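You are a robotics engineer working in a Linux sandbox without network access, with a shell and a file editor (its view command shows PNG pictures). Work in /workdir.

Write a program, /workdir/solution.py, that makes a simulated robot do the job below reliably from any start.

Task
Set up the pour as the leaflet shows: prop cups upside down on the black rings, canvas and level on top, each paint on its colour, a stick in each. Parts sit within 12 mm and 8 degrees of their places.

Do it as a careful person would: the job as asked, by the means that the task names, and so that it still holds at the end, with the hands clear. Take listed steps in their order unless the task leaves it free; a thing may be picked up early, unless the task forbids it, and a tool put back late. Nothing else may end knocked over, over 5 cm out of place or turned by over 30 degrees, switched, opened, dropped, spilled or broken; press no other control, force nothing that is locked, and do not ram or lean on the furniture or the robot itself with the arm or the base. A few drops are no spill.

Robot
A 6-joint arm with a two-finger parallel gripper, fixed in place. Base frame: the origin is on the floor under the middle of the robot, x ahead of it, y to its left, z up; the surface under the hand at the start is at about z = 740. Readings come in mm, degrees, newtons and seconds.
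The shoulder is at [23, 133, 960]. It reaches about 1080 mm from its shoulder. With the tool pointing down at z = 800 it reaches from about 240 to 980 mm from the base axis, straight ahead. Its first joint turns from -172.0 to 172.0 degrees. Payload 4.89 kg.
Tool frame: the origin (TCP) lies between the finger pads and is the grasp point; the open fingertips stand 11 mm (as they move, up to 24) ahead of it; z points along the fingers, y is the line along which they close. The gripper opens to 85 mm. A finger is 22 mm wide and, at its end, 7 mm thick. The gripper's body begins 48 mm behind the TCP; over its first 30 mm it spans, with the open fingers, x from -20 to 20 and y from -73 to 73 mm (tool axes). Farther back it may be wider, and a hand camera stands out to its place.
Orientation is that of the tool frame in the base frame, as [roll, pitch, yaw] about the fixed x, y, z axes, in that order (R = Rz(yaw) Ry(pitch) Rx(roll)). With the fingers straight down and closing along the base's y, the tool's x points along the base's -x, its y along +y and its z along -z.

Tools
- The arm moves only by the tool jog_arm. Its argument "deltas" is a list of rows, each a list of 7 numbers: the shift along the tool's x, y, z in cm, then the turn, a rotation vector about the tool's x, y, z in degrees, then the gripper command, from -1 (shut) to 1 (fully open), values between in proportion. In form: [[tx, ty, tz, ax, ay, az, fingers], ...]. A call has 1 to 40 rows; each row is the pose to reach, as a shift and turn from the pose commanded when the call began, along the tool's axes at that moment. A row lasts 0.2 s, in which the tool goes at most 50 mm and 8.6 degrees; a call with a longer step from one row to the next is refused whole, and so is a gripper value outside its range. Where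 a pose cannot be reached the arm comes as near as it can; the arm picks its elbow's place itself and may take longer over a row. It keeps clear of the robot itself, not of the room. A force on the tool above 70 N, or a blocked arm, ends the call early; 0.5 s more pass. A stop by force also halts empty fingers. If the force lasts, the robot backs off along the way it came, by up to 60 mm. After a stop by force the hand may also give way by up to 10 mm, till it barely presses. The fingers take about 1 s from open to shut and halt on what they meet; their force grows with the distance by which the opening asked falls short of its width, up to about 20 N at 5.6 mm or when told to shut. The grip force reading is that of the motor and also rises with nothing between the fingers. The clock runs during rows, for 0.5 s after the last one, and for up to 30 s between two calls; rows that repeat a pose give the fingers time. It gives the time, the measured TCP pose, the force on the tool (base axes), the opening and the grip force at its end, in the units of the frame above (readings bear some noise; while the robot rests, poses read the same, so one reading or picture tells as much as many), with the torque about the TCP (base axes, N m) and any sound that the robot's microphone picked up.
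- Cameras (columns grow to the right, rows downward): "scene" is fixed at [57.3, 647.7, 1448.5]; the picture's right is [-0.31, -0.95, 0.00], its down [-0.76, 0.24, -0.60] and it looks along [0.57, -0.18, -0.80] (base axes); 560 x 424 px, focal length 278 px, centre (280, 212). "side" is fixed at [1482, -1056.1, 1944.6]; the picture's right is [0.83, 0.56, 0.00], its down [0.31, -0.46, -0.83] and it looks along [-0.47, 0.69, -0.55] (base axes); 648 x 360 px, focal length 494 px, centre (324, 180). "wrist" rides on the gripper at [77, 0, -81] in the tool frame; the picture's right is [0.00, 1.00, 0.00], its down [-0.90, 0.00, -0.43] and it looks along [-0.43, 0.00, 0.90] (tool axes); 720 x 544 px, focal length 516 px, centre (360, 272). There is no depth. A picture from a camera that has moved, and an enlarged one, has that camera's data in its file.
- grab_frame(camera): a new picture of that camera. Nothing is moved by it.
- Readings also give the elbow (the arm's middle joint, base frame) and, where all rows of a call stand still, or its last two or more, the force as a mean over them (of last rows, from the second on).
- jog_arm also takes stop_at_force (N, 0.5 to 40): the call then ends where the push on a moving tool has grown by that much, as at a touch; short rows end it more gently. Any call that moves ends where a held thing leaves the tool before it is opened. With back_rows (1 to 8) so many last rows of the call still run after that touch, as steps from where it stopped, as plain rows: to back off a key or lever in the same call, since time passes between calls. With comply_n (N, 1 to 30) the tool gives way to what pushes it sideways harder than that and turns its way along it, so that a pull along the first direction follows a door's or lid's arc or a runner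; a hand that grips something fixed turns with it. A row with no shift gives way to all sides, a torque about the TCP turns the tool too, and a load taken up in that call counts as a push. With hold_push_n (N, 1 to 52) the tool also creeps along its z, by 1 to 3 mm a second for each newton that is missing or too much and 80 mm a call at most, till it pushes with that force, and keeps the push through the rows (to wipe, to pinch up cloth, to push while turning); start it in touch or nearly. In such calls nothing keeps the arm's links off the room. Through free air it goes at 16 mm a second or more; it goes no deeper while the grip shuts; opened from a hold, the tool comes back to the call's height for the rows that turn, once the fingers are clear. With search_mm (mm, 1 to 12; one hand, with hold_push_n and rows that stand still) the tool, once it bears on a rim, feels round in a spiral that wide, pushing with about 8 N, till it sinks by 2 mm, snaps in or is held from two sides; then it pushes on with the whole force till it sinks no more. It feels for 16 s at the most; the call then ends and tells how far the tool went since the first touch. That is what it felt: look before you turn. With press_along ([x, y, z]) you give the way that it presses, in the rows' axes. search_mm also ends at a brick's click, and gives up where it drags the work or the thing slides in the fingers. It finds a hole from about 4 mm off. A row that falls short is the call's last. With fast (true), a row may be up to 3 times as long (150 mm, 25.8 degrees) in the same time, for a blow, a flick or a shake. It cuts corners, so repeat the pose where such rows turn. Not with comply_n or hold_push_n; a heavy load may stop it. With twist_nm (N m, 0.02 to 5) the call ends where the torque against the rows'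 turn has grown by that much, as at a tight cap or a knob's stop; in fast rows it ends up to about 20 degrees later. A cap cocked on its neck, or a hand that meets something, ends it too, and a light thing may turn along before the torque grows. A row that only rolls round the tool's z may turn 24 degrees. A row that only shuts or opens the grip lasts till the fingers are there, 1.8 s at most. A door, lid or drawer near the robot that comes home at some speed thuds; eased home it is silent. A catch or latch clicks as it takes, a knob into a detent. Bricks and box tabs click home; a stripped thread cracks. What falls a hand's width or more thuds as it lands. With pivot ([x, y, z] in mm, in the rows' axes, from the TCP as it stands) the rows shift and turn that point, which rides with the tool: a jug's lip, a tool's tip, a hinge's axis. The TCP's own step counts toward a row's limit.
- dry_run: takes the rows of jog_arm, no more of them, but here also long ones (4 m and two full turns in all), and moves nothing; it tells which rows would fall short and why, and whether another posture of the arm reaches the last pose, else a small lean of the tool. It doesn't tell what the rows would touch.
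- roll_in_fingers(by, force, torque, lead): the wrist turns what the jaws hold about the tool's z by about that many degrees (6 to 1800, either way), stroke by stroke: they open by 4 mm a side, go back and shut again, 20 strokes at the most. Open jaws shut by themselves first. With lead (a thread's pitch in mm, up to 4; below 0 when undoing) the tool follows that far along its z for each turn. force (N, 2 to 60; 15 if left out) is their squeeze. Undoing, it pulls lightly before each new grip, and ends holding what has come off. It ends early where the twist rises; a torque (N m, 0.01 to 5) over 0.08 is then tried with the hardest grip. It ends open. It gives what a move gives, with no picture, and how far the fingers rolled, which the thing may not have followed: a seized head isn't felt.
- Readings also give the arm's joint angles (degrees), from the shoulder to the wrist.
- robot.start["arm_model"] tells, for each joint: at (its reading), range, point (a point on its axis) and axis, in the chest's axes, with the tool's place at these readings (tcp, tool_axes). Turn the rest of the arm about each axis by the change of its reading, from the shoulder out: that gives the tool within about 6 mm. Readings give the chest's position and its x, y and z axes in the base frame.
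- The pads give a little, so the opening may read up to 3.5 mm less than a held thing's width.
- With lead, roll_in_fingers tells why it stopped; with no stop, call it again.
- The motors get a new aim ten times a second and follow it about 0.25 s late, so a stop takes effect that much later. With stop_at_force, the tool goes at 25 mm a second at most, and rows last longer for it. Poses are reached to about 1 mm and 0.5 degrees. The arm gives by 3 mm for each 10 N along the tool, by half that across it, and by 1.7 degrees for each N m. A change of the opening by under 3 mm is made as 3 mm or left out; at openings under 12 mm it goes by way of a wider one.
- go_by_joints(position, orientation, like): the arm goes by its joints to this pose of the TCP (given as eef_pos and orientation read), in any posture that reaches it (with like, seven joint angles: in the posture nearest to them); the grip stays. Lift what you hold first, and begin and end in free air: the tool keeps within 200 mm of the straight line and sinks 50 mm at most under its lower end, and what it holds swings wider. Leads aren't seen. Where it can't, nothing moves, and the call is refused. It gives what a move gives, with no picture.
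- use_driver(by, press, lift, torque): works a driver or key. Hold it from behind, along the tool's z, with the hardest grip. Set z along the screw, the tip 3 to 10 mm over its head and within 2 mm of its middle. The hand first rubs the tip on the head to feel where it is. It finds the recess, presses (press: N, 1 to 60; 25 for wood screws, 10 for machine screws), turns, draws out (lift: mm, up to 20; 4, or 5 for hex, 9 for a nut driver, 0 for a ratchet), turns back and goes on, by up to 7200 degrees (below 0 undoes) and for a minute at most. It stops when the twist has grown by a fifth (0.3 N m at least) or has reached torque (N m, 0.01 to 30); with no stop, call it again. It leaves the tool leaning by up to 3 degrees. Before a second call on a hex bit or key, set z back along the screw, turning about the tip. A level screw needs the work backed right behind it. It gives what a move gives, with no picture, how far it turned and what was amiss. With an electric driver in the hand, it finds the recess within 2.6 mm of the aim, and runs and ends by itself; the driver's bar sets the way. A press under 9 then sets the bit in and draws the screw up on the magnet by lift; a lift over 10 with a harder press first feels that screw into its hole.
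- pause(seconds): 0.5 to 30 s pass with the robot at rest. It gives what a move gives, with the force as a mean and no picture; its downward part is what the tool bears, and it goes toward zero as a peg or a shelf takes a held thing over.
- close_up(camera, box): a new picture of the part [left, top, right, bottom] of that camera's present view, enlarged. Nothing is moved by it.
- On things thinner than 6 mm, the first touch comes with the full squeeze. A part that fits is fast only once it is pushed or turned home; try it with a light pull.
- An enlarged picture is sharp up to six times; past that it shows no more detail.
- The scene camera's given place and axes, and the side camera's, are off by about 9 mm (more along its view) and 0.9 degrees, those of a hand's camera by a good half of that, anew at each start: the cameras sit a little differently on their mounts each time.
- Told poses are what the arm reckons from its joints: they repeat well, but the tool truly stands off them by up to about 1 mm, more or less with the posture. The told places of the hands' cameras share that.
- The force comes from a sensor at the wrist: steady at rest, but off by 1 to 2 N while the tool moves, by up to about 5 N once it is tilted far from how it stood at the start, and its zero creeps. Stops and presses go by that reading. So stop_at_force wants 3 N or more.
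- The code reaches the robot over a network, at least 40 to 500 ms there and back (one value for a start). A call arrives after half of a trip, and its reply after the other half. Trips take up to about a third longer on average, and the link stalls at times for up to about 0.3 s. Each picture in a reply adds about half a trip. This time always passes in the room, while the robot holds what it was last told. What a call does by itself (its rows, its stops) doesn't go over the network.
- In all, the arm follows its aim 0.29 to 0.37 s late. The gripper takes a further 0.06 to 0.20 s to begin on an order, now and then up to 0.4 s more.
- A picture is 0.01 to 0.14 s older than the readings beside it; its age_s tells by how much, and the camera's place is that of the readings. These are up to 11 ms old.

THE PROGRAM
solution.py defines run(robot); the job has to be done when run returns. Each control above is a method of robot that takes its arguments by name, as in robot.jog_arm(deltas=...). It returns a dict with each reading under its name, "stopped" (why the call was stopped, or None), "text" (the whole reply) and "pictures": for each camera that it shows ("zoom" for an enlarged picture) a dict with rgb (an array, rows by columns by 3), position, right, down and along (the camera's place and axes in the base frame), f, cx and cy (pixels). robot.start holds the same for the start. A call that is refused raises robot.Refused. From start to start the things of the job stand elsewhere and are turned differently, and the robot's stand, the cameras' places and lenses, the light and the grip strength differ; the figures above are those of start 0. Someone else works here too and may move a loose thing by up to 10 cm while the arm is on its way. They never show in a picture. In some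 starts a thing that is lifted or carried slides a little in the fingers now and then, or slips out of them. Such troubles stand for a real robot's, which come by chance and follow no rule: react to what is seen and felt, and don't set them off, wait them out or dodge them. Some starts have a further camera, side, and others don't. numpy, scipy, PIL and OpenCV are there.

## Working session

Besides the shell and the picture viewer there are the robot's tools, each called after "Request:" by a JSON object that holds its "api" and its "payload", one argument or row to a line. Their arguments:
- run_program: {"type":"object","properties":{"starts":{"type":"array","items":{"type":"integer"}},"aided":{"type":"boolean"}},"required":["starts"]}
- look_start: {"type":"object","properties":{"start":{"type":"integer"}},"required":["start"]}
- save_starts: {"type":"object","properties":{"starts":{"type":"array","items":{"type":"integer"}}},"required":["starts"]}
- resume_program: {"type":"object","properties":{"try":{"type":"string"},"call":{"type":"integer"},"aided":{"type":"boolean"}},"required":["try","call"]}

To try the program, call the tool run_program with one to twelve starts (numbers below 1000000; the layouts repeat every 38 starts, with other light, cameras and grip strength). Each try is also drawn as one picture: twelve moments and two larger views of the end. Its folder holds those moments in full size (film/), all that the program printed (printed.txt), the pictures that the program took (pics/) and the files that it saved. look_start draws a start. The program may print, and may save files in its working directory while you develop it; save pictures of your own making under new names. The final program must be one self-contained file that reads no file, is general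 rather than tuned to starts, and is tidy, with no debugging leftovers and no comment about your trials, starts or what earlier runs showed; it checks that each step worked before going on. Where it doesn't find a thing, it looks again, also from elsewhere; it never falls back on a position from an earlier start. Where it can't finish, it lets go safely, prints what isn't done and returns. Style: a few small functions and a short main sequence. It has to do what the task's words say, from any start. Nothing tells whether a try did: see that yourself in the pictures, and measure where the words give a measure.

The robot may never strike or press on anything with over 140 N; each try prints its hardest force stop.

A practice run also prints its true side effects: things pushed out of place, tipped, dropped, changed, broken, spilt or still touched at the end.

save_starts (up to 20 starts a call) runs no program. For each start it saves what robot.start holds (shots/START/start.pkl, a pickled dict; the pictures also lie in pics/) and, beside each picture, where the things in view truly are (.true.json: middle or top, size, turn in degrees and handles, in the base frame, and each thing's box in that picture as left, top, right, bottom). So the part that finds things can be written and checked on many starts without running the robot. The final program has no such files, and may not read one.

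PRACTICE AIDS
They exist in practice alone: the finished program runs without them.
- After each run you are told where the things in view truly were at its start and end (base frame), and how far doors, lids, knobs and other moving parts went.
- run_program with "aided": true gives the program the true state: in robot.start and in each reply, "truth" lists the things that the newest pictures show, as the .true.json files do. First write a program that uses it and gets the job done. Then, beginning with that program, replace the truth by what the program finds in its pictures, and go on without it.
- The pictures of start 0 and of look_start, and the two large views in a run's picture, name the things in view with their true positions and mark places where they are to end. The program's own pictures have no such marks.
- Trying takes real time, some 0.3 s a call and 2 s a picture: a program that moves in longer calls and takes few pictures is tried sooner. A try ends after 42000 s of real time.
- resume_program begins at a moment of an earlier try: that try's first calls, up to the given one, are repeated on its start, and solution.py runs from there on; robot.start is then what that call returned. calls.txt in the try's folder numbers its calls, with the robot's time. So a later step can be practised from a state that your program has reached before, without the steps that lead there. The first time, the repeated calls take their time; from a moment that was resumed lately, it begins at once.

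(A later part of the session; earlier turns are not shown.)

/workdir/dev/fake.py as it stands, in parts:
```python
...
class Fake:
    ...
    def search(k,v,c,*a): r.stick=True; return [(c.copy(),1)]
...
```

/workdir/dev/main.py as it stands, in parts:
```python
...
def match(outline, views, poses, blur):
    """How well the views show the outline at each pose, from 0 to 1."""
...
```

```bash
cd /workdir; cat > dev/top.py <<'E'
import sys,re,glob
for d in sorted(glob.glob('/workdir/runs/%s*'%sys.argv[1])):
    print('==',d.split('/')[-1]); on=False; n=0; out=[]
    for l in open(d+'/log.txt').read().split('\n'):
        m=re.match(r'(\d+) ',l)
        if m: n=int(m.group(1))
        if l.startswith('  TOPPLE'): on=True; out=[str(n)+l]
        elif on:
            if 'RESULT' in l: print(' | '.join(out+[l.strip()])); on=False
            elif 'PLAN' in l: out.append('plan'+l.split(']',1)[1])
            elif 'saw' in l and ('TOPPLED' in l or 'JUMP' in l): out.append('%d%s'%(n,re.sub(r'\.\d\b','',l[7:]).replace(' cup','').replace('TOPPLED','T').replace(' JUMP','')))
            elif 'PIC' in l and 'seek' in l: out.append('%d seek'%n)
            elif 'take/grip' in l and 'jog25' in l: out.append('%d grip %s'%(n,re.search(r'g[\d.]+/[\d.]+',l).group(0)))
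            elif 'STOP' in l: out.append('%d STOP %s z%s'%(n,l.split()[3],re.findall(r'\[([^]]*)\]',l)[0].split()[2]))
            if 'HEARD' in l: out.append('%d'%n+l[l.index('HEARD'):])
E
python dev/top.py 034
```

```text
== 034_start0
66  TOPPLE prop cup [411 551 750 304] top toward 98 | 73 prop T [416 562 744 93] d7 s0.51  | plan [93 -40] [104 52] | 76 prop T [415 561 744 93] d0 s0.66  | 79 grip g48.3/6.1 | 80 STOP put/put/take/grip z775 | 87 STOP put/put/move z780 | RESULT ok prop cup
113  TOPPLE prop cup [462 381 750 306] top toward 191 | 120 prop T [447 390 744 195] d12 s0.68 | plan [376 40] [37 -52] | 123 prop T [448 389 744 194] d1 s0.65  | 126 grip g45.6/3.0 | 132 STOP put/put/move z777 | RESULT ok prop cup
244  TOPPLE paint cup [545 218 750 268] top toward 271 | 251 paint T [539 223 744 266] d13 s0.41 | plan [446 32] [352 -49] | 254 paint T [536 223 744 269] d3 s0.40  | 257 grip g45.9/3.9 | 263 STOP put/put/move z774 | RESULT ok paint cup
284  TOPPLE paint cup [654 342 750 225] top toward 140 | 291 paint T [650 324 744 134] d21 s0.40 | plan [134 -32] [119 49] | 294 paint T [649 325 744 133] d0 s0.57  | 297 grip g46.2/4.2 | 301 STOP put/put/travel z815 | 304 STOP put/put/move z774 | RESULT ok paint cup
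323  TOPPLE paint cup [697 109 746 126] top toward 134 | 330 paint [691 103 740 179] d9 s0.24 | 336 grip g49.3/0.0 | 346 paint T [712 105 740 126] d25 s0.53 | plan [306 32] [337 -49] | 349 paint T [713 105 740 126] d0 s0.43  | 352 grip g45.9/3.1 | 356 STOP put/put/travel z795 | RESULT ok paint cup
== 034_start1
180  TOPPLE paint cup [697 425 746 167] top toward 175 | 187 paint T [701 419 740 176] d12 s0.50 | plan [357 32] [376 -49] | 190 paint T [700 419 740 175] d1 s0.33  | 193 grip g46.8/3.5 | 194 STOP put/put/take/grip z773 | 208 STOP put/put/move z776 | RESULT ok paint cup
239  TOPPLE paint cup [635 279 746 184] top toward 205 | 248 seek | 250 seek | 256 grip g48.0/1.7 | RESULT ok paint cup
281  TOPPLE paint cup [659 425 746 187] top toward 445 | 288 paint T [658 401 740 77] d31 s0.42 | plan [77 -32] [136 49] | 291 paint T [657 405 740 88] d4 s0.55  | plan [89 -32] [136 49] | 294 paint T [657 405 740 89] d0 s0.53  | 297 grip g46.1/4.6 | 303 STOP put/put/move z773 | 317 grip g48.9/3.2 | 323 STOP put/put/move z794 | RESULT ok paint cup
342  TOPPLE paint cup [726 517 746 53] top toward 280 | 349 paint T [731 519 740 283] d9 s0.51 | plan [283 -32] [128 49] | 352 paint T [732 520 740 283] d1 s0.68  | 355 grip g41.6/14.2 | 356 STOP put/put/take/grip z772 | 379 seek | RESULT there is no room for the hand at the paint cup
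== 034_start2
77  TOPPLE prop cup [410 405 750 310] top toward 141 | 84 prop T [399 413 744 140] d7 s0.52  | plan [140 -40] [45 52] | 87 prop T [399 413 744 140] d0 s0.62  | 90 grip g45.2/1.7 | 96 STOP put/put/move z778 | RESULT ok prop cup
185  TOPPLE paint cup [633 355 750 148] top toward 353 | 192 paint T [630 361 744 354] d11 s0.53 | plan [354 -32] [68 49] | 195 paint T [629 359 744 352] d2 s0.49  | 198 grip g45.6/1.6 | RESULT ok paint cup
223  TOPPLE paint cup [628 273 746 227] top toward 144 | 230 paint [631 266 740 204] d13 s0.18 | 239 grip g48.8/0.0 | 249 paint [633 272 740 189] d9 s0.28 | 255 grip g51.6/17.1 | 262 STOP put/put/travel z797 | 270 paint T [636 277 740 356] d94 s0.33 | plan [356 -32] [128 49] | 273 paint T [641 277 740 359] d4 s0.30  | 276 grip g45.2/2.1 | 282 STOP put/put/move z786 | 289 paint T [535 268 744 306] d14 s0.43 | plan [486 32] [360 -49] | 292 paint T [535 268 744 307] d0 s0.36  | 295 grip g45.6/2.5 | RESULT ok paint cup
320  TOPPLE paint cup [686 200 746 70] top toward 295 | 327 paint T [690 202 740 297] d9 s0.51 | plan [297 -32] [143 49] | 330 paint T [691 203 740 296] d1 s0.65  | 333 grip g45.6/2.0 | RESULT ok paint cup
360  TOPPLE paint cup [584 155 746 82] top toward 44 | 367 paint [583 145 740 100] d15 s0.22 | 373 grip g48.0/0.6 | 383 paint [591 136 740 122] d9 s0.21 | 389 grip g48.0/0.1 | 402 grip g47.6/0.1 | 415 grip g47.6/0.0 | 428 grip g47.6/0.0 | 441 grip g47.6/0.0 | RESULT the paint cup does not stay in its place
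== 034_start4
39  TOPPLE prop cup [369 681 746 6] top toward 188 | 46 prop T [353 681 740 190] d9 s0.54 | plan [210 -40] [111 52] | 49 prop T [355 681 740 190] d1 s0.67  | 52 grip g45.2/0.2 | 53 STOP put/put/take/grip z772 | 60 STOP put/put/move z782 | RESULT ok prop cup
79  TOPPLE prop cup [463 635 746 68] top toward 334 | 86 prop T [510 708 740 309] d87 s0.43 | plan [490 40] [51 -52] | 89 prop T [517 713 740 306] d8 s0.65 | plan [487 48] [58 -44] | 92 prop T [517 713 740 306] d0 s0.64  | 95 grip g45.6/1.0 | 101 STOP put/put/move z778 | 102 STOP put/put/move z777 | RESULT ok prop cup
122  TOPPLE prop cup [450 730 746 22] top toward 338 | 129 prop T [460 724 740 338] d5 s0.53  | plan [339 -40] [43 52] | 132 prop T [460 725 740 339] d1 s0.64  | 135 grip g46.0/1.9 | 141 STOP put/put/move z777 | RESULT ok prop cup
225  TOPPLE paint cup [827 29 746 11] top toward 62 | 232 paint T [815 30 740 64] d15 s0.64 | plan [64 -32] [66 49] | 235 paint T [814 30 740 65] d1 s0.69  | 238 grip g50.1/1.5 | 244 STOP put/put/move z776 | RESULT ok paint cup
298  TOPPLE paint cup [715 187 746 51] top toward 109 | 305 paint T [711 182 740 108] d10 s0.54 | plan [289 32] [381 -49] | 308 paint T [712 183 740 109] d1 s0.38  | 311 grip g46.4/2.8 | RESULT ok paint cup
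== 034_start5
164  TOPPLE paint cup [618 246 746 108] top toward 87 | 171 paint T [613 238 740 87] d15 s0.55 | plan [87 -32] [67 49] | 174 paint T [612 238 740 88] d0 s0.68  | 177 grip g46.0/3.4 | 183 STOP put/put/move z777 | RESULT ok paint cup
202  TOPPLE paint cup [756 91 746 32] top toward 347 | 209 paint [746 95 740 258] d17 s0.30 | 215 grip g48.1/0.1 | 228 grip g48.1/0.1 | 241 grip g48.1/0.1 | 254 grip g48.1/0.1 | 267 grip g48.1/0.0 | 280 grip g48.1/0.0 | RESULT the paint cup does not stay in its place
== 034_start7
78  TOPPLE prop cup [457 705 746 230] top toward 498 | 87 seek | 92 seek | 94 seek | 96 seek | 98 seek | 100 seek | 102 seek | 104 seek | 106 seek | 108 seek | 114 seek | plan [336 -40] [110 52] | 117 prop T [449 713 740 144] d24 s0.55 | plan [325 40] [350 -52] | 120 prop T [455 708 740 142] d8 s0.40 | RESULT the prop cup cannot be approached
```

```bash
cd /workdir; grep -v truth runs/034_start2/log.txt | grep -nE "HEARD|TOPPLE|RESULT|take/grip|crack" | sed -n 1,40p | cut -c1-170; echo; grep -v truth runs/034_start1/log.txt | sed -n '/^349 /,/^365 /p' | cut -c1-170;  echo; grep -v truth runs/034_start0/log.txt | sed -n '/^76 /,/^88 /p' | cut -c1-170; grep truth runs/034_start0/log.txt | head -3
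```

```text
55:33 t118 jog25 put/put/take/grip [338 661 779] [180 -0 -120] F [0.2 0.0 0.9] g45.2/0.9  
56:34 t119 jog1 put/put/take/grip [338 661 779] [180 -0 -120] F [0.2 0.2 0.9] g45.2/1.3  
57:35 t120 pau0 put/put/take/grip [338 661 779] [180 -0 -120] F [0.0 0.0 0.8] g45.2/1.5  
58:36 t121 pau0 put/put/take/grip [338 661 779] [180 -0 -120] F [0.1 0.2 0.8] g45.2/1.5  
76:52 t156 jog25 put/put/take/grip [269 717 779] [-180 -0 -128] F [0.4 0.0 0.3] g45.2/1.4 STOP:stopped in row 25: the held thing left the tool; the commanded pose is 
77:53 t157 jog1 put/put/take/grip [269 717 779] [-180 -0 -128] F [0.2 0.0 0.2] g45.2/1.8  
78:54 t158 pau0 put/put/take/grip [269 717 779] [-180 -0 -128] F [0.2 -0.2 0.2] g45.2/1.3  
79:55 t160 pau0 put/put/take/grip [269 717 779] [-180 -0 -128] F [0.5 -0.2 0.1] g45.2/0.9  
98:72 t196 jog25 put/take/grip [475 648 777] [-180 32 -112] F [0.7 -0.9 -1.5] g45.2/1.7  
99:73 t197 jog1 put/take/grip [475 648 777] [-180 32 -112] F [0.5 -0.9 -1.3] g45.2/1.5  
100:74 t198 pau0 put/take/grip [475 648 777] [-180 32 -112] F [0.6 -1.1 -1.2] g45.2/1.6  
101:75 t200 pau0 put/take/grip [475 648 777] [-180 32 -112] F [0.6 -1.1 -1.6] g45.2/1.0  
104:  TOPPLE prop cup [410 405 750 310] top toward 141
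112:    saw prop cup TOPPLED [399.0 413.0 744.0 140.4] d7.8 s0.52 
117:    saw prop cup TOPPLED [399.2 413.0 744.0 140.2] d0.3 s0.62 
120:90 t240 jog25 put/put/take/grip [394 417 776] [-180 -40 -40] F [1.2 0.3 0.7] g45.2/1.7  
121:91 t241 jog1 put/put/take/grip [394 417 776] [-180 -40 -40] F [1.1 0.1 0.6] g45.2/2.3  
122:92 t242 pau0 put/put/take/grip [394 417 776] [-180 -40 -40] F [1.0 0.1 0.7] g45.2/2.3  
123:93 t243 pau0 put/put/take/grip [394 417 776] [-180 -40 -40] F [1.0 0.2 0.6] g45.2/2.2  
135:  RESULT ok prop cup
142:109 t284 jog25 put/put/take/grip [432 754 779] [-180 0 -120] F [0.6 0.0 -0.4] g45.2/1.3  HEARD:crack
143:110 t285 jog1 put/put/take/grip [432 754 779] [-180 0 -120] F [0.6 0.1 -0.7] g45.2/1.0  
144:111 t286 pau0 put/put/take/grip [432 754 779] [-180 0 -120] F [0.5 0.2 -0.7] g45.2/1.2  
145:112 t287 pau0 put/put/take/grip [432 754 779] [-180 0 -120] F [0.4 0.1 -0.4] g45.2/1.2  
204:159 t382 jog1 put/put/take/grip [659 466 778] [-180 -0 -78] F [0.4 -0.1 0.2] g18.0/43.5  
205:160 t383 pau0 put/put/take/grip [659 466 778] [-180 -0 -78] F [0.5 0.0 0.1] g18.0/43.4  
206:161 t384 pau0 put/put/take/grip [659 466 778] [-180 -0 -78] F [0.7 -0.1 0.2] g18.0/43.8  
228:180 t430 jog25 put/take/grip [759 390 789] [180 32 -150] F [0.4 -0.7 -1.7] g50.4/9.0 STOP:stopped in row 25: the held thing left the tool; the commanded pose is 
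229:181 t431 jog1 put/take/grip [759 390 789] [180 32 -150] F [0.3 -1.1 -0.9] g48.4/1.8  
230:182 t432 pau0 put/take/grip [759 390 789] [180 32 -150] F [0.4 -0.9 -1.1] g48.4/2.6  
231:183 t433 pau0 put/take/grip [759 390 789] [180 32 -150] F [0.2 -0.8 -1.0] g48.4/2.3  
234:  TOPPLE paint cup [633 355 750 148] top toward 353
242:    saw paint cup TOPPLED [630.1 361.3 744.0 354.5] d11.1 s0.53 JUMP
247:    saw paint cup TOPPLED [629.6 359.3 744.0 352.2] d2.1 s0.49 
250:198 t469 jog25 put/put/take/grip [634 359 776] [180 -32 172] F [0.7 0.3 1.6] g45.6/1.6 STOP:stopped in row 25: the held thing left the tool; the commanded pose is 
251:199 t470 jog1 put/put/take/grip [635 359 776] [180 -32 172] F [0.5 0.4 1.6] g45.6/2.3  
252:200 t471 pau0 put/put/take/grip [634 359 776] [180 -32 172] F [0.4 0.3 1.7] g45.6/1.6  
253:201 t472 pau0 put/put/take/grip [634 359 776] [180 -32 172] F [0.5 0.2 1.7] g45.6/1.7  
265:  RESULT ok paint cup
273:218 t519 jog25 put/take/grip [926 354 789] [180 32 -97] F [0.5 -0.8 -1.3] g48.4/2.6  

349 PIC put/put/hover/look
    saw paint cup TOPPLED [731.7 519.5 740.0 283.2] d9.7 s0.51 JUMP
  PLAN toppled [732 519 740 283] [283 -32] [128 49]
350 t830 jog29 put/put/hover/travel [733 514 830] [180 -16 103] F [-0.3 -0.7 -0.8] g68.5/0.2  
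351 t831 jog2 put/put/hover/move [734 515 830] [180 -16 103] F [-0.6 -1.1 -0.7] g68.5/0.0  
352 PIC put/put/hover/look
    saw paint cup TOPPLED [732.3 520.3 740.0 283.6] d1.0 s0.68 
353 t834 jog4 put/put/take/move [734 515 830] [-180 -32 104] F [-0.6 -0.6 -1.8] g68.5/0.0  
354 t837 jog7 put/put/take/move [734 515 772] [-180 -32 104] F [-0.7 -1.0 -0.3] g68.0/0.1  
355 t844 jog25 put/put/take/grip [734 514 773] [-180 -32 104] F [-0.8 -2.2 1.4] g41.6/14.2  
356 t845 jog1 put/put/take/grip [733 515 772] [-180 -32 104] F [-0.3 -0.9 -0.6] g47.6/6.6 STOP:stopped in row 1: the held thing left the tool; the commanded pose is  
357 t846 pau0 put/put/take/grip [733 514 772] [-180 -32 104] F [-0.5 -0.3 -1.1] g54.0/0.3  
358 t847 pau0 put/put/take/grip [733 514 773] [-180 -32 104] F [0.0 -0.4 -1.3] g44.8/0.1  
359 t848 pau0 put/put/take/grip [733 514 773] [-180 -32 104] F [-0.3 -1.2 -0.2] g44.8/6.8  
360 t849 pau0 put/put/take/grip [733 515 772] [-180 -32 104] F [-0.5 -0.5 -0.9] g46.8/9.4  
361 t850 pau0 put/put/take/grip [733 515 772] [-180 -32 104] F [-0.7 -0.6 -1.2] g47.6/5.8  
362 t852 pau0 put/put/take/grip [734 515 772] [-180 -32 104] F [-0.4 -0.5 -1.4] g50.8/0.0  
363 t853 pau0 put/put/take/grip [733 515 773] [-180 -32 104] F [-0.2 -0.1 -1.3] g45.2/7.0  
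364 t854 pau0 put/put/take/grip [733 514 773] [-180 -32 104] F [0.1 -0.2 -0.9] g45.6/7.5  
365 t855 pau0 put/put/take/grip [734 514 772] [-180 -32 104] F [-0.5 -0.5 -1.4] g47.6/0.0  

76 PIC put/put/hover/look
    saw prop cup TOPPLED [415.6 561.6 744.0 93.6] d0.6 s0.66 
    saw prop cup [337.6 490.4 744.0 306.9] d1.0 s0.49 
77 t204 jog4 put/put/take/move [415 568 830] [180 -40 -86] F [2.0 1.3 1.6] g68.0/0.1  
78 t207 jog7 put/put/take/move [415 568 775] [180 -40 -86] F [2.1 1.5 1.8] g68.0/0.1  
79 t214 jog25 put/put/take/grip [415 568 776] [180 -40 -86] F [1.9 1.1 1.5] g48.3/6.1 STOP:stopped in row 25: the held thing left the tool; the commanded pose is 
80 t216 jog1 put/put/take/grip [415 568 775] [180 -40 -86] F [2.1 1.1 1.8] g46.9/0.7 STOP:stopped in row 1: the held thing left the tool; the commanded pose is  
81 t217 pau0 put/put/take/grip [415 568 775] [180 -40 -86] F [1.9 1.5 1.6] g54.4/0.1  
82 t218 pau0 put/put/take/grip [415 568 776] [180 -40 -86] F [2.4 1.6 2.5] g45.2/2.7  
83 t219 pau0 put/put/take/grip [415 568 776] [180 -40 -86] F [2.1 1.6 2.4] g44.9/2.2  
84 t220 pau0 put/put/take/grip [415 568 776] [180 -40 -86] F [1.9 1.5 2.4] g44.9/1.8  
85 t226 jog26 put/put/travel [429 552 807] [-180 52 -76] F [-2.1 0.9 -0.1] g44.9/1.7  
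86 t228 jog3 put/put/move [429 552 788] [-180 52 -75] F [-1.8 0.8 0.0] g44.9/1.9  
87 t230 jog11 put/put/move [429 553 780] [-180 52 -76] F [-1.5 0.7 -0.2] g44.9/2.7 STOP:stopped in row 8: the force on the tool changed by as much as was aske row's line 
88 t231 jog1 put/put/let_go/grip [429 553 780] [-180 52 -76] F [-1.7 0.8 -0.3] g68.7/0.0  
      truth marked pouring tray [480.0 392.0 746.0] -53.0 [420.0, 240.0, 12.0]
      truth empty prop cup [352.0 653.0 768.0] -44.0 [55.0, 54.0, 56.0]
      truth empty prop cup [269.0 738.0 768.0] -51.0 [55.0, 54.0, 56.0]
```

```bash
cd /workdir; cat dev/grips.py; ls runs | cut -d_ -f1 | uniq -c | tr '\n' ' '; grep -l "crack" runs/*/log.txt; grep -A3 -B12 "^109 " runs/034_start2/log.txt | cut -c1-170; sed -n 105,112p runs/034_start2/calls.txt | cut -c1-300
```

```text
import sys,re,glob,numpy as np
rows={}
for d in sorted(sum([glob.glob('/workdir/runs/%s*'%a) for a in sys.argv[1:]],[])):
    L=open(d+'/log.txt').read().split('\n'); kind=None
    for l in L:
        m=re.search(r' g([\d.]+)/([\d.]+)',l)
        if not m: continue
        g,f=map(float,m.groups())
        if 38<g<53 and re.search('put/(take/grip|travel|move|set_down)',l):
            z=float(re.search(r'\[([^]]*)\]',l).group(1).split()[2])
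            if 'take' in l: kind='prop' if z<785 else 'paint'
            rows.setdefault((kind,l.split()[3].split('/')[1]),[]).append((g,f))
for k,v in rows.items():
    v=np.array(v); print(k,len(v),'gap',np.percentile(v[:,0],[0,5,50,95,100]).round(1),'force',np.percentile(v[:,1],[0,1,5,50,95,99,100]).round(1))
      1 002       1 004       1 005       1 006       1 007       2 008       4 009       3 010       1 011       3 012       1 013       8 014       6 015       1 016       1 017      10 018       1 019       3 020       2 021       1 022       2 023      12 024      12 025       1 026       1 027       6 028       4 029      12 030       6 031       6 032      12 033       6 034 runs/018_start46/log.txt
runs/034_start2/log.txt
      truth pink banded cup [714.0 155.0 768.0] 111.0 [55.0, 54.0, 56.0]
      truth short stir stick [799.0 284.0 803.0] -46.0 [114.0, 10.0, 2.0]
      truth blue banded cup [579.0 114.0 768.0] -109.0 [55.0, 54.0, 56.0]
      truth short stir stick [827.0 255.0 803.0] -46.0 [114.0, 10.0, 2.0]
      truth purple banded cup [764.0 391.0 768.0] -52.0 [55.0, 54.0, 56.0]
      truth short stir stick [853.0 229.0 803.0] 134.0 [114.0, 10.0, 2.0]
      truth teal banded cup [926.0 358.0 768.0] 16.0 [55.0, 54.0, 56.0]
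      truth short stir stick [880.0 200.0 803.0] 134.0 [114.0, 10.0, 2.0]
      truth canvas rest block [208.0 566.0 760.0] -62.0 [70.0, 135.0, 40.0]
    saw prop cup [432.6 753.8 740.0 0.0] d0.0 s0.55 
107 t274 jog2 put/put/take/move [433 753 831] [-180 0 -120] F [0.3 0.2 -0.3] g68.0/0.0  
108 t277 jog7 put/put/take/move [433 755 779] [-180 0 -120] F [-0.4 -0.2 0.2] g68.0/0.1  
109 t284 jog25 put/put/take/grip [432 754 779] [-180 0 -120] F [0.6 0.0 -0.4] g45.2/1.3  HEARD:crack
110 t285 jog1 put/put/take/grip [432 754 779] [-180 0 -120] F [0.6 0.1 -0.7] g45.2/1.0  
111 t286 pau0 put/put/take/grip [432 754 779] [-180 0 -120] F [0.5 0.2 -0.7] g45.2/1.2  
112 t287 pau0 put/put/take/grip [432 754 779] [-180 0 -120] F [0.4 0.1 -0.4] g45.2/1.2  
105 272.4 s jog_arm
106 272.5 s grab_frame
107 273.8 s jog_arm
108 276.7 s jog_arm
109 284.2 s jog_arm
110 285.1 s jog_arm
111 286.1 s pause
112 287.2 s pause
```

```bash
cd /workdir; cat > /tmp/g.py <<'E'
import re,glob,numpy as np,collections
rows=[]
for d in sorted(sum([glob.glob('/workdir/runs/%s*'%a) for a in ('024','025','026','027','028','029','030','031','033','034')],[])):
    try: L=[l for l in open(d+'/log.txt').read().split('\n') if re.match(r'\d+ t',l)]
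    except: continue
    for i,l in enumerate(L):
        if 'jog25' in l and 'take/grip' in l:
            seq=[l]
            for m in L[i+1:]:
                if 'take/grip' in m: seq.append(m)
                else: break
            g=np.array([re.search(r' g([\d.]+)/([\d.]+)',m).groups() for m in seq],float)
            kind='prop' if g[-1,0]<47 else 'paint'
            lean=float(re.findall(r'\[([^]]*)\]',l)[1].split()[1])
            rows.append((d.split('/')[-1],l.split()[0],kind,lean,'STOP' in l,g,'crack' in ' '.join(seq)))
for k in ('prop','paint'):
    R=[r for r in rows if r[2]==k]; print(k,len(R),'stop',sum(r[4] for r in R),'unsteady',sum(np.ptp(r[5][:,0])>1 for r in R))
for r in rows:
    if r[4] or np.ptp(r[5][:,0])>1 or r[6]: print(r[0],r[1],r[2],r[3],'STOP' if r[4] else '','CRACK' if r[6] else '',' '.join('%.1f/%.0f'%tuple(x) for x in r[5][:7]))
E
python /tmp/g.py
```

```text
prop 167 stop 55 unsteady 38
paint 195 stop 27 unsteady 24
028_start125 62 paint 16.0 STOP  49.1/5 48.8/2 48.8/2 48.8/2
028_start125 81 paint 0.0 STOP  50.3/9 48.8/3 48.8/3 48.4/3
028_start130 24 paint 0.0 STOP  48.3/4 48.7/4 48.7/3 48.7/3
029_start128 82 paint 0.0   44.8/13 50.8/1 57.2/1 46.0/0 48.8/2 48.8/3 48.8/3
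029_start130 43 paint -0.0 STOP  48.3/4 48.3/3 48.3/3 48.3/3
030_start131 33 prop 0.0 STOP  45.5/2 45.5/1 45.5/2 45.5/1
030_start132 52 prop 0.0 STOP  47.6/4 45.2/1 45.2/2 45.2/2
030_start132 71 prop 0.0 STOP  45.2/3 45.2/3 45.2/2 45.2/2
030_start132 90 prop 8.0 STOP  46.0/2 45.2/2 45.2/2 45.2/2
030_start132 213 paint 0.0 STOP  57.6/0 48.8/3 48.8/3 48.8/3
030_start133 33 prop 0.0 STOP  46.8/6 45.2/2 45.2/1 45.2/1
030_start134 33 prop 0.0 STOP  46.1/5 44.8/2 44.8/2 44.8/2
030_start134 71 prop -0.0 STOP  46.1/4 45.2/2 45.2/2 45.2/1
030_start134 158 paint -0.0 STOP  49.1/5 48.0/2 48.0/3 48.0/3
030_start134 213 paint 0.0 STOP  49.1/2 48.4/3 48.9/3 48.9/2
030_start135 155 paint -0.0 STOP  50.0/5 48.0/2 48.4/3 48.4/3
030_start136 33 prop -0.0 STOP  45.6/5 44.8/2 44.8/2 44.8/2
030_start136 196 paint 0.0 STOP  51.3/3 47.2/3 47.2/4 47.2/4
030_start137 90 prop 0.0 STOP  46.0/2 45.5/2 45.5/2 45.5/2
030_start138 33 prop -0.0 STOP  46.0/2 45.6/1 45.6/1 45.6/1
030_start138 175 paint 0.0 STOP  62.0/0 49.2/4 49.2/3 49.2/3
030_start139 52 prop 0.0 STOP  45.6/1 45.1/1 45.1/1 45.1/1
030_start139 71 prop 0.0 STOP  45.1/2 45.1/1 44.9/1 44.9/1
030_start139 214 paint 0.0 STOP  55.6/1 48.8/3 48.8/3 48.8/3
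030_start140 33 prop -0.0 STOP  54.3/0 45.1/3 45.1/1 45.1/1
030_start141 33 prop -0.0 STOP  45.5/2 45.3/1 45.5/1 45.3/1
030_start142 33 prop -0.0 STOP  46.0/2 45.6/1 45.6/1 45.6/1
030_start142 194 paint 0.0 STOP  55.7/1 48.5/4 48.5/4 48.5/4
031_start125 33 prop -0.0 STOP  45.6/2 45.2/2 45.2/1 45.2/1
031_start125 71 prop 8.0 STOP  45.2/2 45.2/2 45.2/2 45.2/1
031_start125 88 prop 0.0 STOP  45.2/2 44.9/1 44.9/2 44.9/2
031_start128 107 prop 48.0   44.8/11 48.0/6 44.8/2 44.8/2 44.8/2
031_start130 71 prop -0.0 STOP  45.6/5 44.7/2 44.7/2 44.7/2
031_start134 71 prop 0.0 STOP  48.0/6 44.0/2 44.0/2 44.0/2
031_start134 217 paint 8.0 STOP  50.4/8 51.9/9 48.9/3 48.9/3 48.9/3
031_start134 242 paint 48.0 STOP  49.1/3 51.7/1 42.4/10 48.4/2 48.4/1 48.4/2
031_start137 90 prop 48.0 STOP  46.4/4 45.1/2 45.5/2 45.1/2
031_start137 234 paint 48.0 STOP  52.8/1 49.5/3 49.5/3 49.5/3
031_start142 33 prop 0.0 STOP  46.0/2 45.2/1 45.2/1 45.2/1
031_start142 74 prop 0.0 STOP  45.6/3 45.2/2 45.6/1 45.2/2
033_start143 33 prop -0.0 STOP  49.2/1 43.9/2 43.9/2 43.9/3
033_start143 90 prop -0.0 STOP  46.9/4 44.6/2 44.6/2 44.6/2
033_start144 33 prop -0.0   45.2/2 47.6/6 44.8/2 45.2/2 45.2/2
033_start144 53 prop 0.0 STOP  45.6/2 45.6/2 45.6/1 45.6/1
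033_start144 186 paint -0.0   48.8/11 50.4/10 48.8/4 48.8/3 48.8/4
033_start145 33 prop 0.0 STOP  47.4/6 44.5/2 44.5/3 44.5/2
033_start145 196 paint 0.0 STOP  51.5/10 49.3/3 49.3/4 49.3/4
033_start145 215 paint -0.0 STOP  51.8/2 48.3/4 48.3/4 48.3/4
033_start146 160 paint 0.0   47.7/0 50.3/11 48.8/3 48.8/3 48.8/3
033_start147 33 prop 0.0 STOP  48.9/0 44.8/2 44.8/2 44.8/2
033_start147 52 prop 0.0   43.3/20 45.2/2 45.2/2 45.2/2
033_start148 33 prop 0.0 STOP  48.0/8 45.6/2 45.6/2 45.6/2
033_start148 90 prop 16.0 STOP  46.8/2 46.0/4 46.0/2 45.1/2 45.1/1 45.1/1
033_start148 178 paint -0.0 STOP  49.9/0 48.8/3 48.8/3 48.8/3
033_start149 52 prop 0.0 STOP  48.4/0 45.2/2 44.9/2 45.2/2
033_start149 90 prop 8.0 STOP  45.2/1 44.9/1 44.9/1 44.9/2
033_start149 213 paint -0.0 STOP  49.7/7 48.8/3 48.8/3 48.8/4
033_start150 52 prop -0.0 STOP  46.7/4 45.2/1 45.2/1 45.2/2
033_start151 33 prop 0.0 STOP  46.5/5 45.1/0 45.1/1 45.1/1
033_start151 52 prop 0.0 STOP  45.6/3 44.8/1 44.8/1 44.8/1
033_start151 90 prop -0.0 STOP  45.1/2 45.1/2 45.1/2 45.1/2
033_start151 195 paint 0.0 STOP  48.7/3 48.7/3 48.7/4 48.7/3
033_start152 70 prop 0.0   38.9/13 46.0/1 45.6/2 45.6/2
033_start152 89 prop 0.0 STOP  47.7/0 45.1/2 45.1/2 45.1/1
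033_start152 144 prop 8.0 STOP  46.0/2 43.7/2 43.7/2 43.7/2
033_start153 155 paint 24.0 STOP  48.7/2 48.7/2 48.7/2 48.7/2
033_start154 33 prop -0.0 STOP  46.8/7 44.8/1 44.8/1 44.8/1
033_start154 52 prop 0.0 STOP  45.6/2 45.6/1 45.6/2 45.6/2
033_start154 71 prop 0.0   46.4/0 44.8/2 45.2/1 44.8/2
034_start0 56 prop 32.0 STOP  47.9/6 47.6/4 42.5/0 44.9/4 45.9/6 54.4/0 45.2/3
034_start0 79 prop -40.0 STOP  48.3/6 46.9/1 54.4/0 45.2/3 44.9/2 44.9/2
034_start0 101 prop -32.0 STOP  45.9/7 47.6/5 42.5/0 44.9/5 49.0/1 54.1/0 43.2/15
034_start0 145 prop 8.0   45.6/5 47.6/6 54.1/0 44.9/2 47.3/5 44.9/2 44.9/3
034_start0 214 paint -0.0   50.3/0 52.0/8 49.0/4 45.6/13 49.3/5 54.7/2 49.0/1
034_start0 318 paint 32.0 STOP  50.3/1 49.3/2 49.3/2 49.3/3
034_start1 33 prop 0.0 STOP  46.3/4 44.4/2 44.4/2 44.4/2
034_start1 52 prop 0.0 STOP  46.8/4 44.4/2 44.4/2 44.4/1
034_start1 79 prop 0.0 STOP  46.8/4 46.8/4 45.6/1 45.6/1 45.6/1
034_start1 107 prop 24.0 STOP  47.6/6 48.0/1 44.4/1 44.4/1 44.4/2
034_start1 174 paint 32.0 STOP  49.6/4 47.6/2 47.6/3 47.6/3
034_start1 193 prop 32.0 STOP  46.8/4 48.0/6 54.0/0 46.8/0 41.6/14 44.0/14 46.1/7
034_start1 222 paint -32.0   57.3/0 51.2/7 51.7/9 57.5/0 45.6/16 49.1/2 57.5/0
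034_start1 355 prop -32.0   41.6/14 47.6/7 54.0/0 44.8/0 44.8/7 46.8/9 47.6/6
034_start2 52 prop -0.0 STOP  45.2/1 45.2/2 45.2/1 45.2/1
034_start2 109 prop 0.0  CRACK 45.2/1 45.2/1 45.2/1 45.2/1
034_start2 180 paint 32.0 STOP  50.4/9 48.4/2 48.4/3 48.4/2
034_start2 198 prop -32.0 STOP  45.6/2 45.6/2 45.6/2 45.6/2
034_start2 255 paint 1.0   51.6/17 51.6/16 51.2/16 50.4/16 47.2/3 47.2/2 47.2/3
034_start2 276 prop -32.0 STOP  45.2/2 45.2/2 45.2/1 45.2/2
034_start2 315 paint 32.0 STOP  48.0/2 48.0/2 48.0/2 48.0/1
034_start2 354 paint 32.0 STOP  49.6/6 50.0/7 48.0/2 48.0/2 48.0/2
034_start4 52 prop -40.0   45.2/0 46.0/0 43.9/8 45.2/2 44.9/1 44.9/1
034_start4 238 prop -32.0 STOP  50.1/2 45.6/3 45.6/4 45.6/3
034_start5 36 prop -0.0 STOP  47.1/6 44.8/2 44.8/2 44.8/2
034_start5 93 prop 8.0 STOP  52.8/1 44.5/2 44.5/2 44.5/2
034_start5 159 paint 32.0 STOP  51.1/10 48.5/5 48.5/4 48.5/4
034_start7 36 prop 0.0 STOP  47.6/3 44.0/1 44.0/2 44.0/2
```

```bash
cd /workdir; grep -B8 -A5 crack runs/018_start46/log.txt | grep -v truth | cut -c1-170; grep -n -A16 "def grip" runs/018_start46/solution.py | head -40; ls runs/019* runs/020* runs/021* runs/022* runs/023* runs/026* runs/027* -d; grep -l -i "crack\|broken" runs/*/printed.txt; ls dev; cat runs/019*/printed.txt | head -40
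```

```text
 over 61.3 p [337.2, 367.3, 782.0] F [0.5, 0.0, 0.3] T [-0.01, 0.08, 0.0] gap 46.1 1.9 q [36.0, 19.3, 0.0, 130.1, 149.3, 90.1, -5.2]
   ! 63.5 stopped in row 8: the force on the tool changed by as much as was asked; the commanded pose now lies on the row's line, as far along as the tool got None [0.2, 
 set 63.5 p [337.3, 367.3, 774.9] F [0.2, -0.4, 0.8] T [0.06, 0.04, 0.0] gap 46.1 2.1 q [36.1, 20.4, 0.0, 130.2, 150.6, 90.1, -5.2]
cup prop lean 0 81.8 p [151.9, 770.1, 770.3] F [0.3, -0.7, 1.4] T [0.11, 0.03, 0.01] gap 44.0 4.3 q [73.2, 51.8, 0.0, 70.7, 122.3, 89.9, -5.5]
   ! 87.4 stopped in row 12: the held thing left the tool; the commanded pose is now the measured one thud [0.0, 0.0, 0.1]
 over 89.8 p [422.3, 440.4, 782.5] F [-0.3, 0.0, 0.4] T [0.0, -0.03, 0.01] gap 46.1 0.0 q [36.9, 29.4, 0.0, 111.7, 141.1, 89.9, -9.0]
 set 92.6 p [422.2, 440.4, 770.0] F [0.5, 0.2, 0.8] T [-0.02, 0.08, 0.01] gap 46.1 0.1 q [36.9, 30.9, 0.0, 112.0, 142.8, 89.9, -9.0]
cup prop lean 0 110.2 p [359.7, 737.6, 770.7] F [1.2, 0.1, 2.0] T [0.01, 0.14, 0.0] gap 43.5 4.4 q [58.2, 54.3, 0.0, 65.7, 120.1, 90.1, -5.6]
   ! 117.2 None crack [-4.8, -1.0, 17.4]
   short [315. 564. 782.] [315.1 565.4 789.4]
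 over 117.2 p [315.1, 565.4, 789.4] F [-4.8, -1.0, 17.4] T [-0.14, -0.32, -0.13] gap 44.5 6.3 q [53.5, 33.5, 0.0, 102.9, 136.8, 90.7, 12.7]
   ! 118.5 stopped in row 3: the force on the tool changed by as much as was asked; the commanded pose now lies on the row's line, as far along as the tool got None [-2.2
 set 118.5 p [315.3, 565.8, 788.9] F [-2.2, 0.3, 4.2] T [-0.06, -0.12, -0.01] gap 44.0 4.7 q [53.6, 33.6, 0.0, 102.8, 136.6, 90.7, 12.7]
   ! 133.5 stopped in row 1: the held thing left the tool; the commanded pose is now the measured one None [-0.4, -0.4, 0.6]
35:    def grip(s,gap):
36-        s.gap=gap; return s.take(s.robot.jog_arm(deltas=[[0,0,0,0,0,0,float(gap/42.5-1)]]))
37-    def reach(s,poses):
38-        inv=s.R.inv()
39-        return 'every row is in reach' in s.robot.dry_run(deltas=[[*map(float,inv.apply(p-s.p)/10),*map(float,(inv*R).as_rotvec(degrees=True)),1.] for p,R in poses])['text']
40-    def show(s,tag): r=s.now; log(tag,r['t'],'p',r['eef_pos'],'F',r['contact_force'],'T',r['torque'],'gap',r['finger_gap'],r['grasp_force'],'q',r['joint angles'])
41-def things(r,n): return [t for t in r['truth'] if n in t['name']]
42-SHOTS=[]; KNOWN={}
43-def snap(a,label,target=None):
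44-    r=a.robot.grab_frame(camera='wrist'); SHOTS.append(dict(label=label,target=target,truth=r['truth'],p=a.p,R=a.R.as_matrix(),gap=a.gap)); pickle.dump(SHOTS,open('shots.pkl','wb')); return r
45-def look(a,p,H,h,label):
46-    for lean in (0,10,20,30):
47-        R=down(h,lean); P=np.array(p,float)-R.apply([-.43,0,.9])*H/.9-R.apply([77,0,-81])
48-        if a.reach([(P+d3(ang(p))*10,R)]): break
49-    a.path([(at(a.p,max(a.p[2],P[2])),a.R,85),(at(P,max(a.p[2],P[2])),R,85),(P,R,85)]); return snap(a,label,p)
50-def near(r,n,p):
51-    t=things(r,n)
runs/019_start0
runs/020_start3
runs/020_start46
runs/020_start8
runs/021_start100
runs/021_start101
runs/022_start101
runs/023_start100
runs/023_start101
runs/026_start108
runs/027_start108
runs/007_start0/printed.txt
runs/008_start3/printed.txt
runs/008_start5/printed.txt
runs/009_start5/printed.txt
runs/009_start8/printed.txt
runs/010_start5/printed.txt
runs/010_start8/printed.txt
runs/032_start128/printed.txt
runs/032_start130/printed.txt
runs/032_start133/printed.txt
runs/032_start137/printed.txt
runs/032_start139/printed.txt
runs/032_start141/printed.txt
base.py
build.sh
canv.py
common.py
data.py
ed.py
ev.py
fake.py
fakeall.sh
grips.py
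harness.py
head.py
inject.py
kin2.py
kin3.py
kin_test.py
layouts.pkl
leaf.png
leaf2.png
m_scene_0.png
m_scene_12.png
m_scene_24.png
m_scene_36.png
m_wrist_0.png
m_wrist_12.png
m_wrist_24.png
m_wrist_36.png
main.py
main_v029.py
main_v032.py
main_v033.py
montage.py
mounts.pkl
plot.py
proto.py
proto2.py
rl.py
see.py
see0.py
shots.py
stats.py
sum.py
t.png
t1.py
t2.py
t3.py
t4.py
t5.py
tile.py
top.py
topple.py
```

```bash
cd /workdir; for r in 007_start0 008_start3 009_start5 010_start5 010_start8; do echo == $r; head -c 1500 runs/$r/printed.txt | cut -c1-230; done; tail -42 runs/010_start5/solution.py; tail -30 runs/032_start139/solution.py
```

```text
== 007_start0
   truth [('empty pr', [352.0, 653.0, 768.0], -44.0, 180), ('empty pr', [269.0, 738.0, 768.0], -51.0, 180), ('empty pr', [441.0, 739.0, 768.0], -45.0, 180), ('empty pr', [407.0, 865.0, 768.0], -79.0, 180)]
at p [352.3, 653.0, 792.7] o [179.9, 0.1, -130.2] F [0.0, 0.6, 0.3] T [-0.07, -0.03, 0.0] gap 62.6 gf 0.1 q [55.1, 43.0, 0.0, 84.1, 127.2, 89.9, 5.3]  
grip 48 p [352.3, 653.0, 792.7] o [179.9, 0.1, -130.2] F [0.0, -0.1, 0.2] T [0.02, -0.02, 0.01] gap 48.3 gf 0.0 q [55.1, 43.0, 0.0, 84.1, 127.2, 89.9, 5.3]  
  wait p [352.3, 653.0, 792.7] o [179.9, 0.1, -130.2] F [0.1, 0.0, 0.2] T [0.01, 0.0, 0.01] gap 48.3 gf 0.1 q [55.1, 43.0, 0.0, 84.1, 127.2, 89.9, 5.3]  
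grip 45 p [352.3, 653.0, 792.7] o [179.9, 0.1, -130.2] F [0.0, 0.2, 0.4] T [-0.02, -0.02, 0.01] gap 45.2 gf 0.1 q [55.1, 43.0, 0.0, 84.1, 127.2, 89.9, 5.3]  
  wait p [352.3, 653.0, 792.7] o [179.9, 0.1, -130.2] F [0.0, 0.0, 0.2] T [0.01, -0.02, 0.01] gap 45.2 gf 0.0 q [55.1, 43.0, 0.0, 84.1, 127.2, 89.9, 5.3]  
grip 42 p [352.3, 652.9, 792.9] o [179.9, 0.1, -130.2] F [-0.1, 0.2, 0.2] T [-0.02, -0.03, 0.01] gap 45.9 gf 0.0 q [55.1, 43.0, 0.0, 84.1, 127.1, 89.9, 5.3]  
  wait p [352.3, 652.9, 792.9] o [179.9, 0.1, -130.2] F [-0.1, 0.3, 0.5] T [-0.03, -0.02, 0.0] gap 42.8 gf 1.1 q [55.0, 43.0, 0.0, 84.1, 127.1, 89.9, 5.3]  
stopped stopped in row 1: the held thing left the tool; the commanded pose is now the measured one [352. 653. 793.] [352.3, 652.8, 793.1]
grip 39 p [352.3, 652.8, 793.1] o [179.9, 0.1, -130.2] F [0.0,
== 008_start3
grip 37 p [344.7, 660.5, 793.3] F [-0.2, 0.4, 0.5] gap 37.9 gf 4.4  
  wait p [344.7, 660.5, 793.3] F [-0.3, 0.2, 0.5] gap 37.9 gf 4.6  
  lift p [345.0, 661.0, 852.8] F [-0.2, 0.0, -0.1] gap 37.9 gf 4.2  
   [([344.0, 660.0, 828.0], 180)]
  touch p [345.1, 661.3, 793.1] F [0.2, 0.2, 0.0] gap 37.9 gf 5.2 stopped in row 8: the force on the tool changed by 
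grip 35 p [344.7, 660.7, 793.6] F [0.3, -0.1, 2.6] gap 37.2 gf 5.7  
  wait p [344.7, 660.7, 793.6] F [-0.2, -0.3, 2.3] gap 37.2 gf 5.6  
  lift p [344.6, 660.9, 853.5] F [-0.2, 0.3, -0.8] gap 37.2 gf 5.6  
   [([344.0, 661.0, 828.0], 180)]
  touch p [345.1, 660.7, 793.7] F [0.3, 0.2, 0.4] gap 37.2 gf 5.7 stopped in row 8: the force on the tool changed by 
grip 34 p [345.1, 660.9, 793.3] F [0.2, -0.1, 0.2] gap 35.5 gf 8.4  
  wait p [345.1, 660.9, 793.3] F [0.1, 0.3, 0.1] gap 35.5 gf 7.6  
  lift p [345.0, 660.9, 853.1] F [-0.1, 0.1, -0.6] gap 35.5 gf 7.8  
   [([345.0, 661.0, 828.0], 180)]
  touch p [344.9, 660.7, 793.2] F [-0.1, 0.1, 0.4] gap 35.5 gf 8.0 stopped in row 8: the force on the tool changed by 
ramp 31 p [344.9, 660.7, 793.3] F [-0.3, 0.0, 0.2] gap 33.1 gf 9.1  crack
  wait p [344.9, 660.7, 793.3] F [-0.1, 0.1, 0.1] gap 33.1 gf 8.6  
ramp 28 p [344.9, 660.7, 793.4] F [0.2, -0.2, 0.2] gap 30.8 gf 11.8  
  wait p [344.9, 660.7, 793.4] F [-0.1, 0.0, 0.2] gap 30.8 gf 11.1  
ramp 25 p [344.7, 660.8, 793.7] F [-0.2, -0.2, 0.8] gap 28.1 gf 12.6  
  wait p [344.7, 660.8, 793.7] F [-0.2, -0.3, 0.6] gap 28.1 gf 12.6  
ram
== 009_start5
793 [47, 44, 41, 38] dt 3.0 38.8/3.6>38.8/3.5 | 33.6/15.4>38.8/1.3 CRACK | 39.1/1.5>39.1/1.4 LEFT | 38.0/2.2>38.0/2.2 | 38.0/2.1>38.0/1.7 | 39.5/3.2>37.2/2.6 LEFT
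793 [47, 38] dt 1.7 38.8/3.6>38.8/3.3 | 39.5/3.2>39.1/3.5 | 38.8/4.2>38.8/4.2 | 39.5/5.3>38.4/1.9 LEFT CRACK | 40.1/7.0>38.8/1.5 LEFT | 38.8/2.0>38.8/1.8
803 [44.5, 41.4, 38.3, 35.2] dt 2.4 37.2/0.2>35.1/2.1 LEFT CRACK | 36.9/4.5>35.9/1.4 LEFT | 34.4/15.7>33.6/20.5 | 36.9/4.1>34.8/2.8 LEFT | 35.1/2.1>34.8/1.9 | 34.4/14.5>35.9/1.8
== 010_start5
813 [42, 33] dt 2.0 31.5/24.6>33.6/3.6 CRACK | 33.6/1.5>33.6/2.0 | 32.9/2.2>32.9/2.0 | 33.6/2.2>33.2/1.5 | 32.9/2.2>32.9/1.6 | 33.2/1.9>33.2/1.2
781 [50, 41.5] dt 1.7 44.8/2.8>42.4/2.6 LEFT | 45.6/0.2>42.4/2.2 LEFT | 42.0/2.6>42.0/1.9 | 42.8/2.6>42.8/3.6 LEFT | 42.0/2.0>42.0/2.0 | 41.6/2.4>41.6/2.2
770 [54, 44.5] dt 1.8 45.6/3.7>46.0/3.0 | 45.6/3.3>45.6/4.0 | 46.0/3.1>46.0/2.8 | 45.6/3.5>46.0/3.5 | 46.0/3.4>46.0/2.8 | 46.0/4.1>46.0/3.2
== 010_start8
813 [42, 33] dt 2.1 33.1/12.1>35.6/8.6 CRACK | 33.5/2.7>33.5/1.5 | 37.4/0.6>33.1/1.3 LEFT | 34.9/7.2>33.1/1.3 LEFT | 33.5/2.1>33.5/1.4 | 33.1/1.9>33.1/1.7
781 [50, 41.5] dt 2.1 42.8/2.0>42.5/1.7 LEFT | 42.1/1.8>42.1/1.9 | 41.0/2.1>41.0/2.5 | 41.0/2.0>41.0/1.8 | 41.8/3.1>41.0/2.3 | 40.7/2.6>40.7/2.6
770 [54, 44.5] dt 1.7 43.6/5.3>43.6/4.3 | 45.7/2.8>45.7/2.8 | 43.6/3.9>43.6/4.1 | 45.4/2.8>45.4/2.8 | 43.9/4.1>43.9/3.9 | 43.2/4.2>43.2/3.6
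            t,M,P,A=s.fk(q)
            e=np.r_[(p-t)/300,Rot.from_matrix(R@M.T).as_rotvec()]
            if np.abs(e).max()<1e-3: return q
            J=np.vstack([np.cross(A,t-P).T/300,A.T])
            d=np.degrees(J.T@np.linalg.solve(J@J.T+1e-3*np.eye(6),e))
            q+=d*min(1,20/np.abs(d).max())
        return None
def side(heading,pitch,cam=1):
    """tool z along heading, pitched down; y about vertical; camera to the left (cam=1) or right (-1)"""
    h,t=np.radians([heading,pitch])
    z=np.array([np.cos(h)*np.cos(t),np.sin(h)*np.cos(t),-np.sin(t)]); x=cam*np.array([-np.sin(h),np.cos(h),0])
    return Rot.from_matrix(np.c_[x,np.cross(z,x),z])

def G(gap): return float(np.clip(gap/42.5-1,-1,1))
def d3(a): return np.array([np.cos(np.radians(a)),np.sin(np.radians(a)),0])
UP=np.array([0,0,1.])
def show(tag,r): print(tag,'p',r['eef_pos'],'F',r['contact_force'],'gap',r['finger_gap'],'gf',r['grasp_force'],(r['stopped'] or '')[:50],r.get('heard',''))
def things(r,n): return [t for t in r['truth'] if n in t['name']]
def tell(robot,n,cam='scene'):
    r=robot.grab_frame(camera=cam); print('   truth',[(t['name'][:8],t['centre'],t['yaw'],t['tilt']) for t in things(r,n)]); return r

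def run(robot):
    a=Arm(robot); S=robot.start
    r=a.move([420,550,1000],down(45,0))
    P=sorted(things(S,'prop'),key=lambda t:np.hypot(*t['centre'][:2]))
    plans=[(813,[42,33]),(781,[50,41.5]),(770,[54,44.5])]
    for c,(z,seq) in zip(P,plans):
        p=np.array(c['centre'])*[1,1,0]; h=np.degrees(np.arctan2(p[1],p[0]))
        a.move(p+UP*880,down(h),G(62))
        t=things(robot.grab_frame(camera='wrist'),'prop'); p=min((np.array(x['centre'])*[1,1,0] for x in t),key=lambda x:np.linalg.norm(x-p))
        a.move(p+UP*880)
        a.move(p+UP*z,step=20)
        out=[]
        for k in range(6):
            t0=a.last['t']
            a.last=r=robot.jog_arm(deltas=[[0,0,0,0,0,0,G(s)] for s in seq]); r2=robot.pause(seconds=0.5)
            out.append('%.1f/%.1f>%.1f/%.1f%s%s'%(r['finger_gap'],r['grasp_force'],r2['finger_gap'],r2['grasp_force'],' LEFT' if r['stopped'] else '',' CRACK' if r.get('heard') or r2.get('heard') else ''))
            if k==0:
                for j in range(2): robot.grab_frame(camera='wrist')
            a.move(p+UP*z,g=G(60),hold=0)
        print(z,seq,'dt %.1f'%(r['t']-t0),' | '.join(out))
        a.move(p+UP*900,step=20)
         'last look': look_over}


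def run(robot):
    bench, to_do = Bench(robot), list(STEPS)
    try:
        for name, step in STEPS.items():
            step(bench)
            to_do.remove(name)
        print('The pour is set up.')
    except (Unfinished, robot.Refused) as trouble:
        print(f"Stopped because {trouble}. Not done: {'; '.join(to_do)}.")
    withdraw(bench.arm)

def run(robot):
    arm=Arm(robot); out=[]
    for name,kind,gaps in (('prop',PROP,np.arange(45,30,-1.5)),('banded',PAINT,np.arange(48,33,-1.5))):
        T=sorted((t for t in robot.start['truth'] if name in t['name']),key=lambda t:np.hypot(*t['centre'][:2]))
        c=np.array(T[0]['centre']); part=Part(name,kind,np.r_[c[:2],740,0]); R=down(bearing(c))
        arm.move(at(arm.p,950),gap=68); arm.move(at(c,950),R); arm.move(at(c,850))
        t=min((np.array(t['centre']) for t in robot.grab_frame(camera='wrist')['truth'] if name in t['name']),key=lambda q:apart(q,c)); part.pose[:2]=t[:2]
        p=grip_point(part,part.pose,R); arm.move(at(p,850)); arm.move(p,step=10,stop_at_force=5); s=name+':'
        for g in gaps:
            heard=[]
            r=robot.jog_arm(deltas=arm.rows([(arm.p,arm.R,x) for x in np.linspace(g+12,g,25)])); heard.append(r.get('heard'))
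            for _ in range(3): r=robot.pause(seconds=.5); heard.append(r.get('heard'))
            s+=' %.1f>%.1f/%.1f'%(g,r['finger_gap'],r['grasp_force'])
            if any(heard): s+=' '+str([h for h in heard if h]); break
            robot.jog_arm(deltas=arm.rows([(arm.p,arm.R,64)]*5))
        print(s); arm.gap=0; arm.grip(68); arm.move(at(p,950))
```

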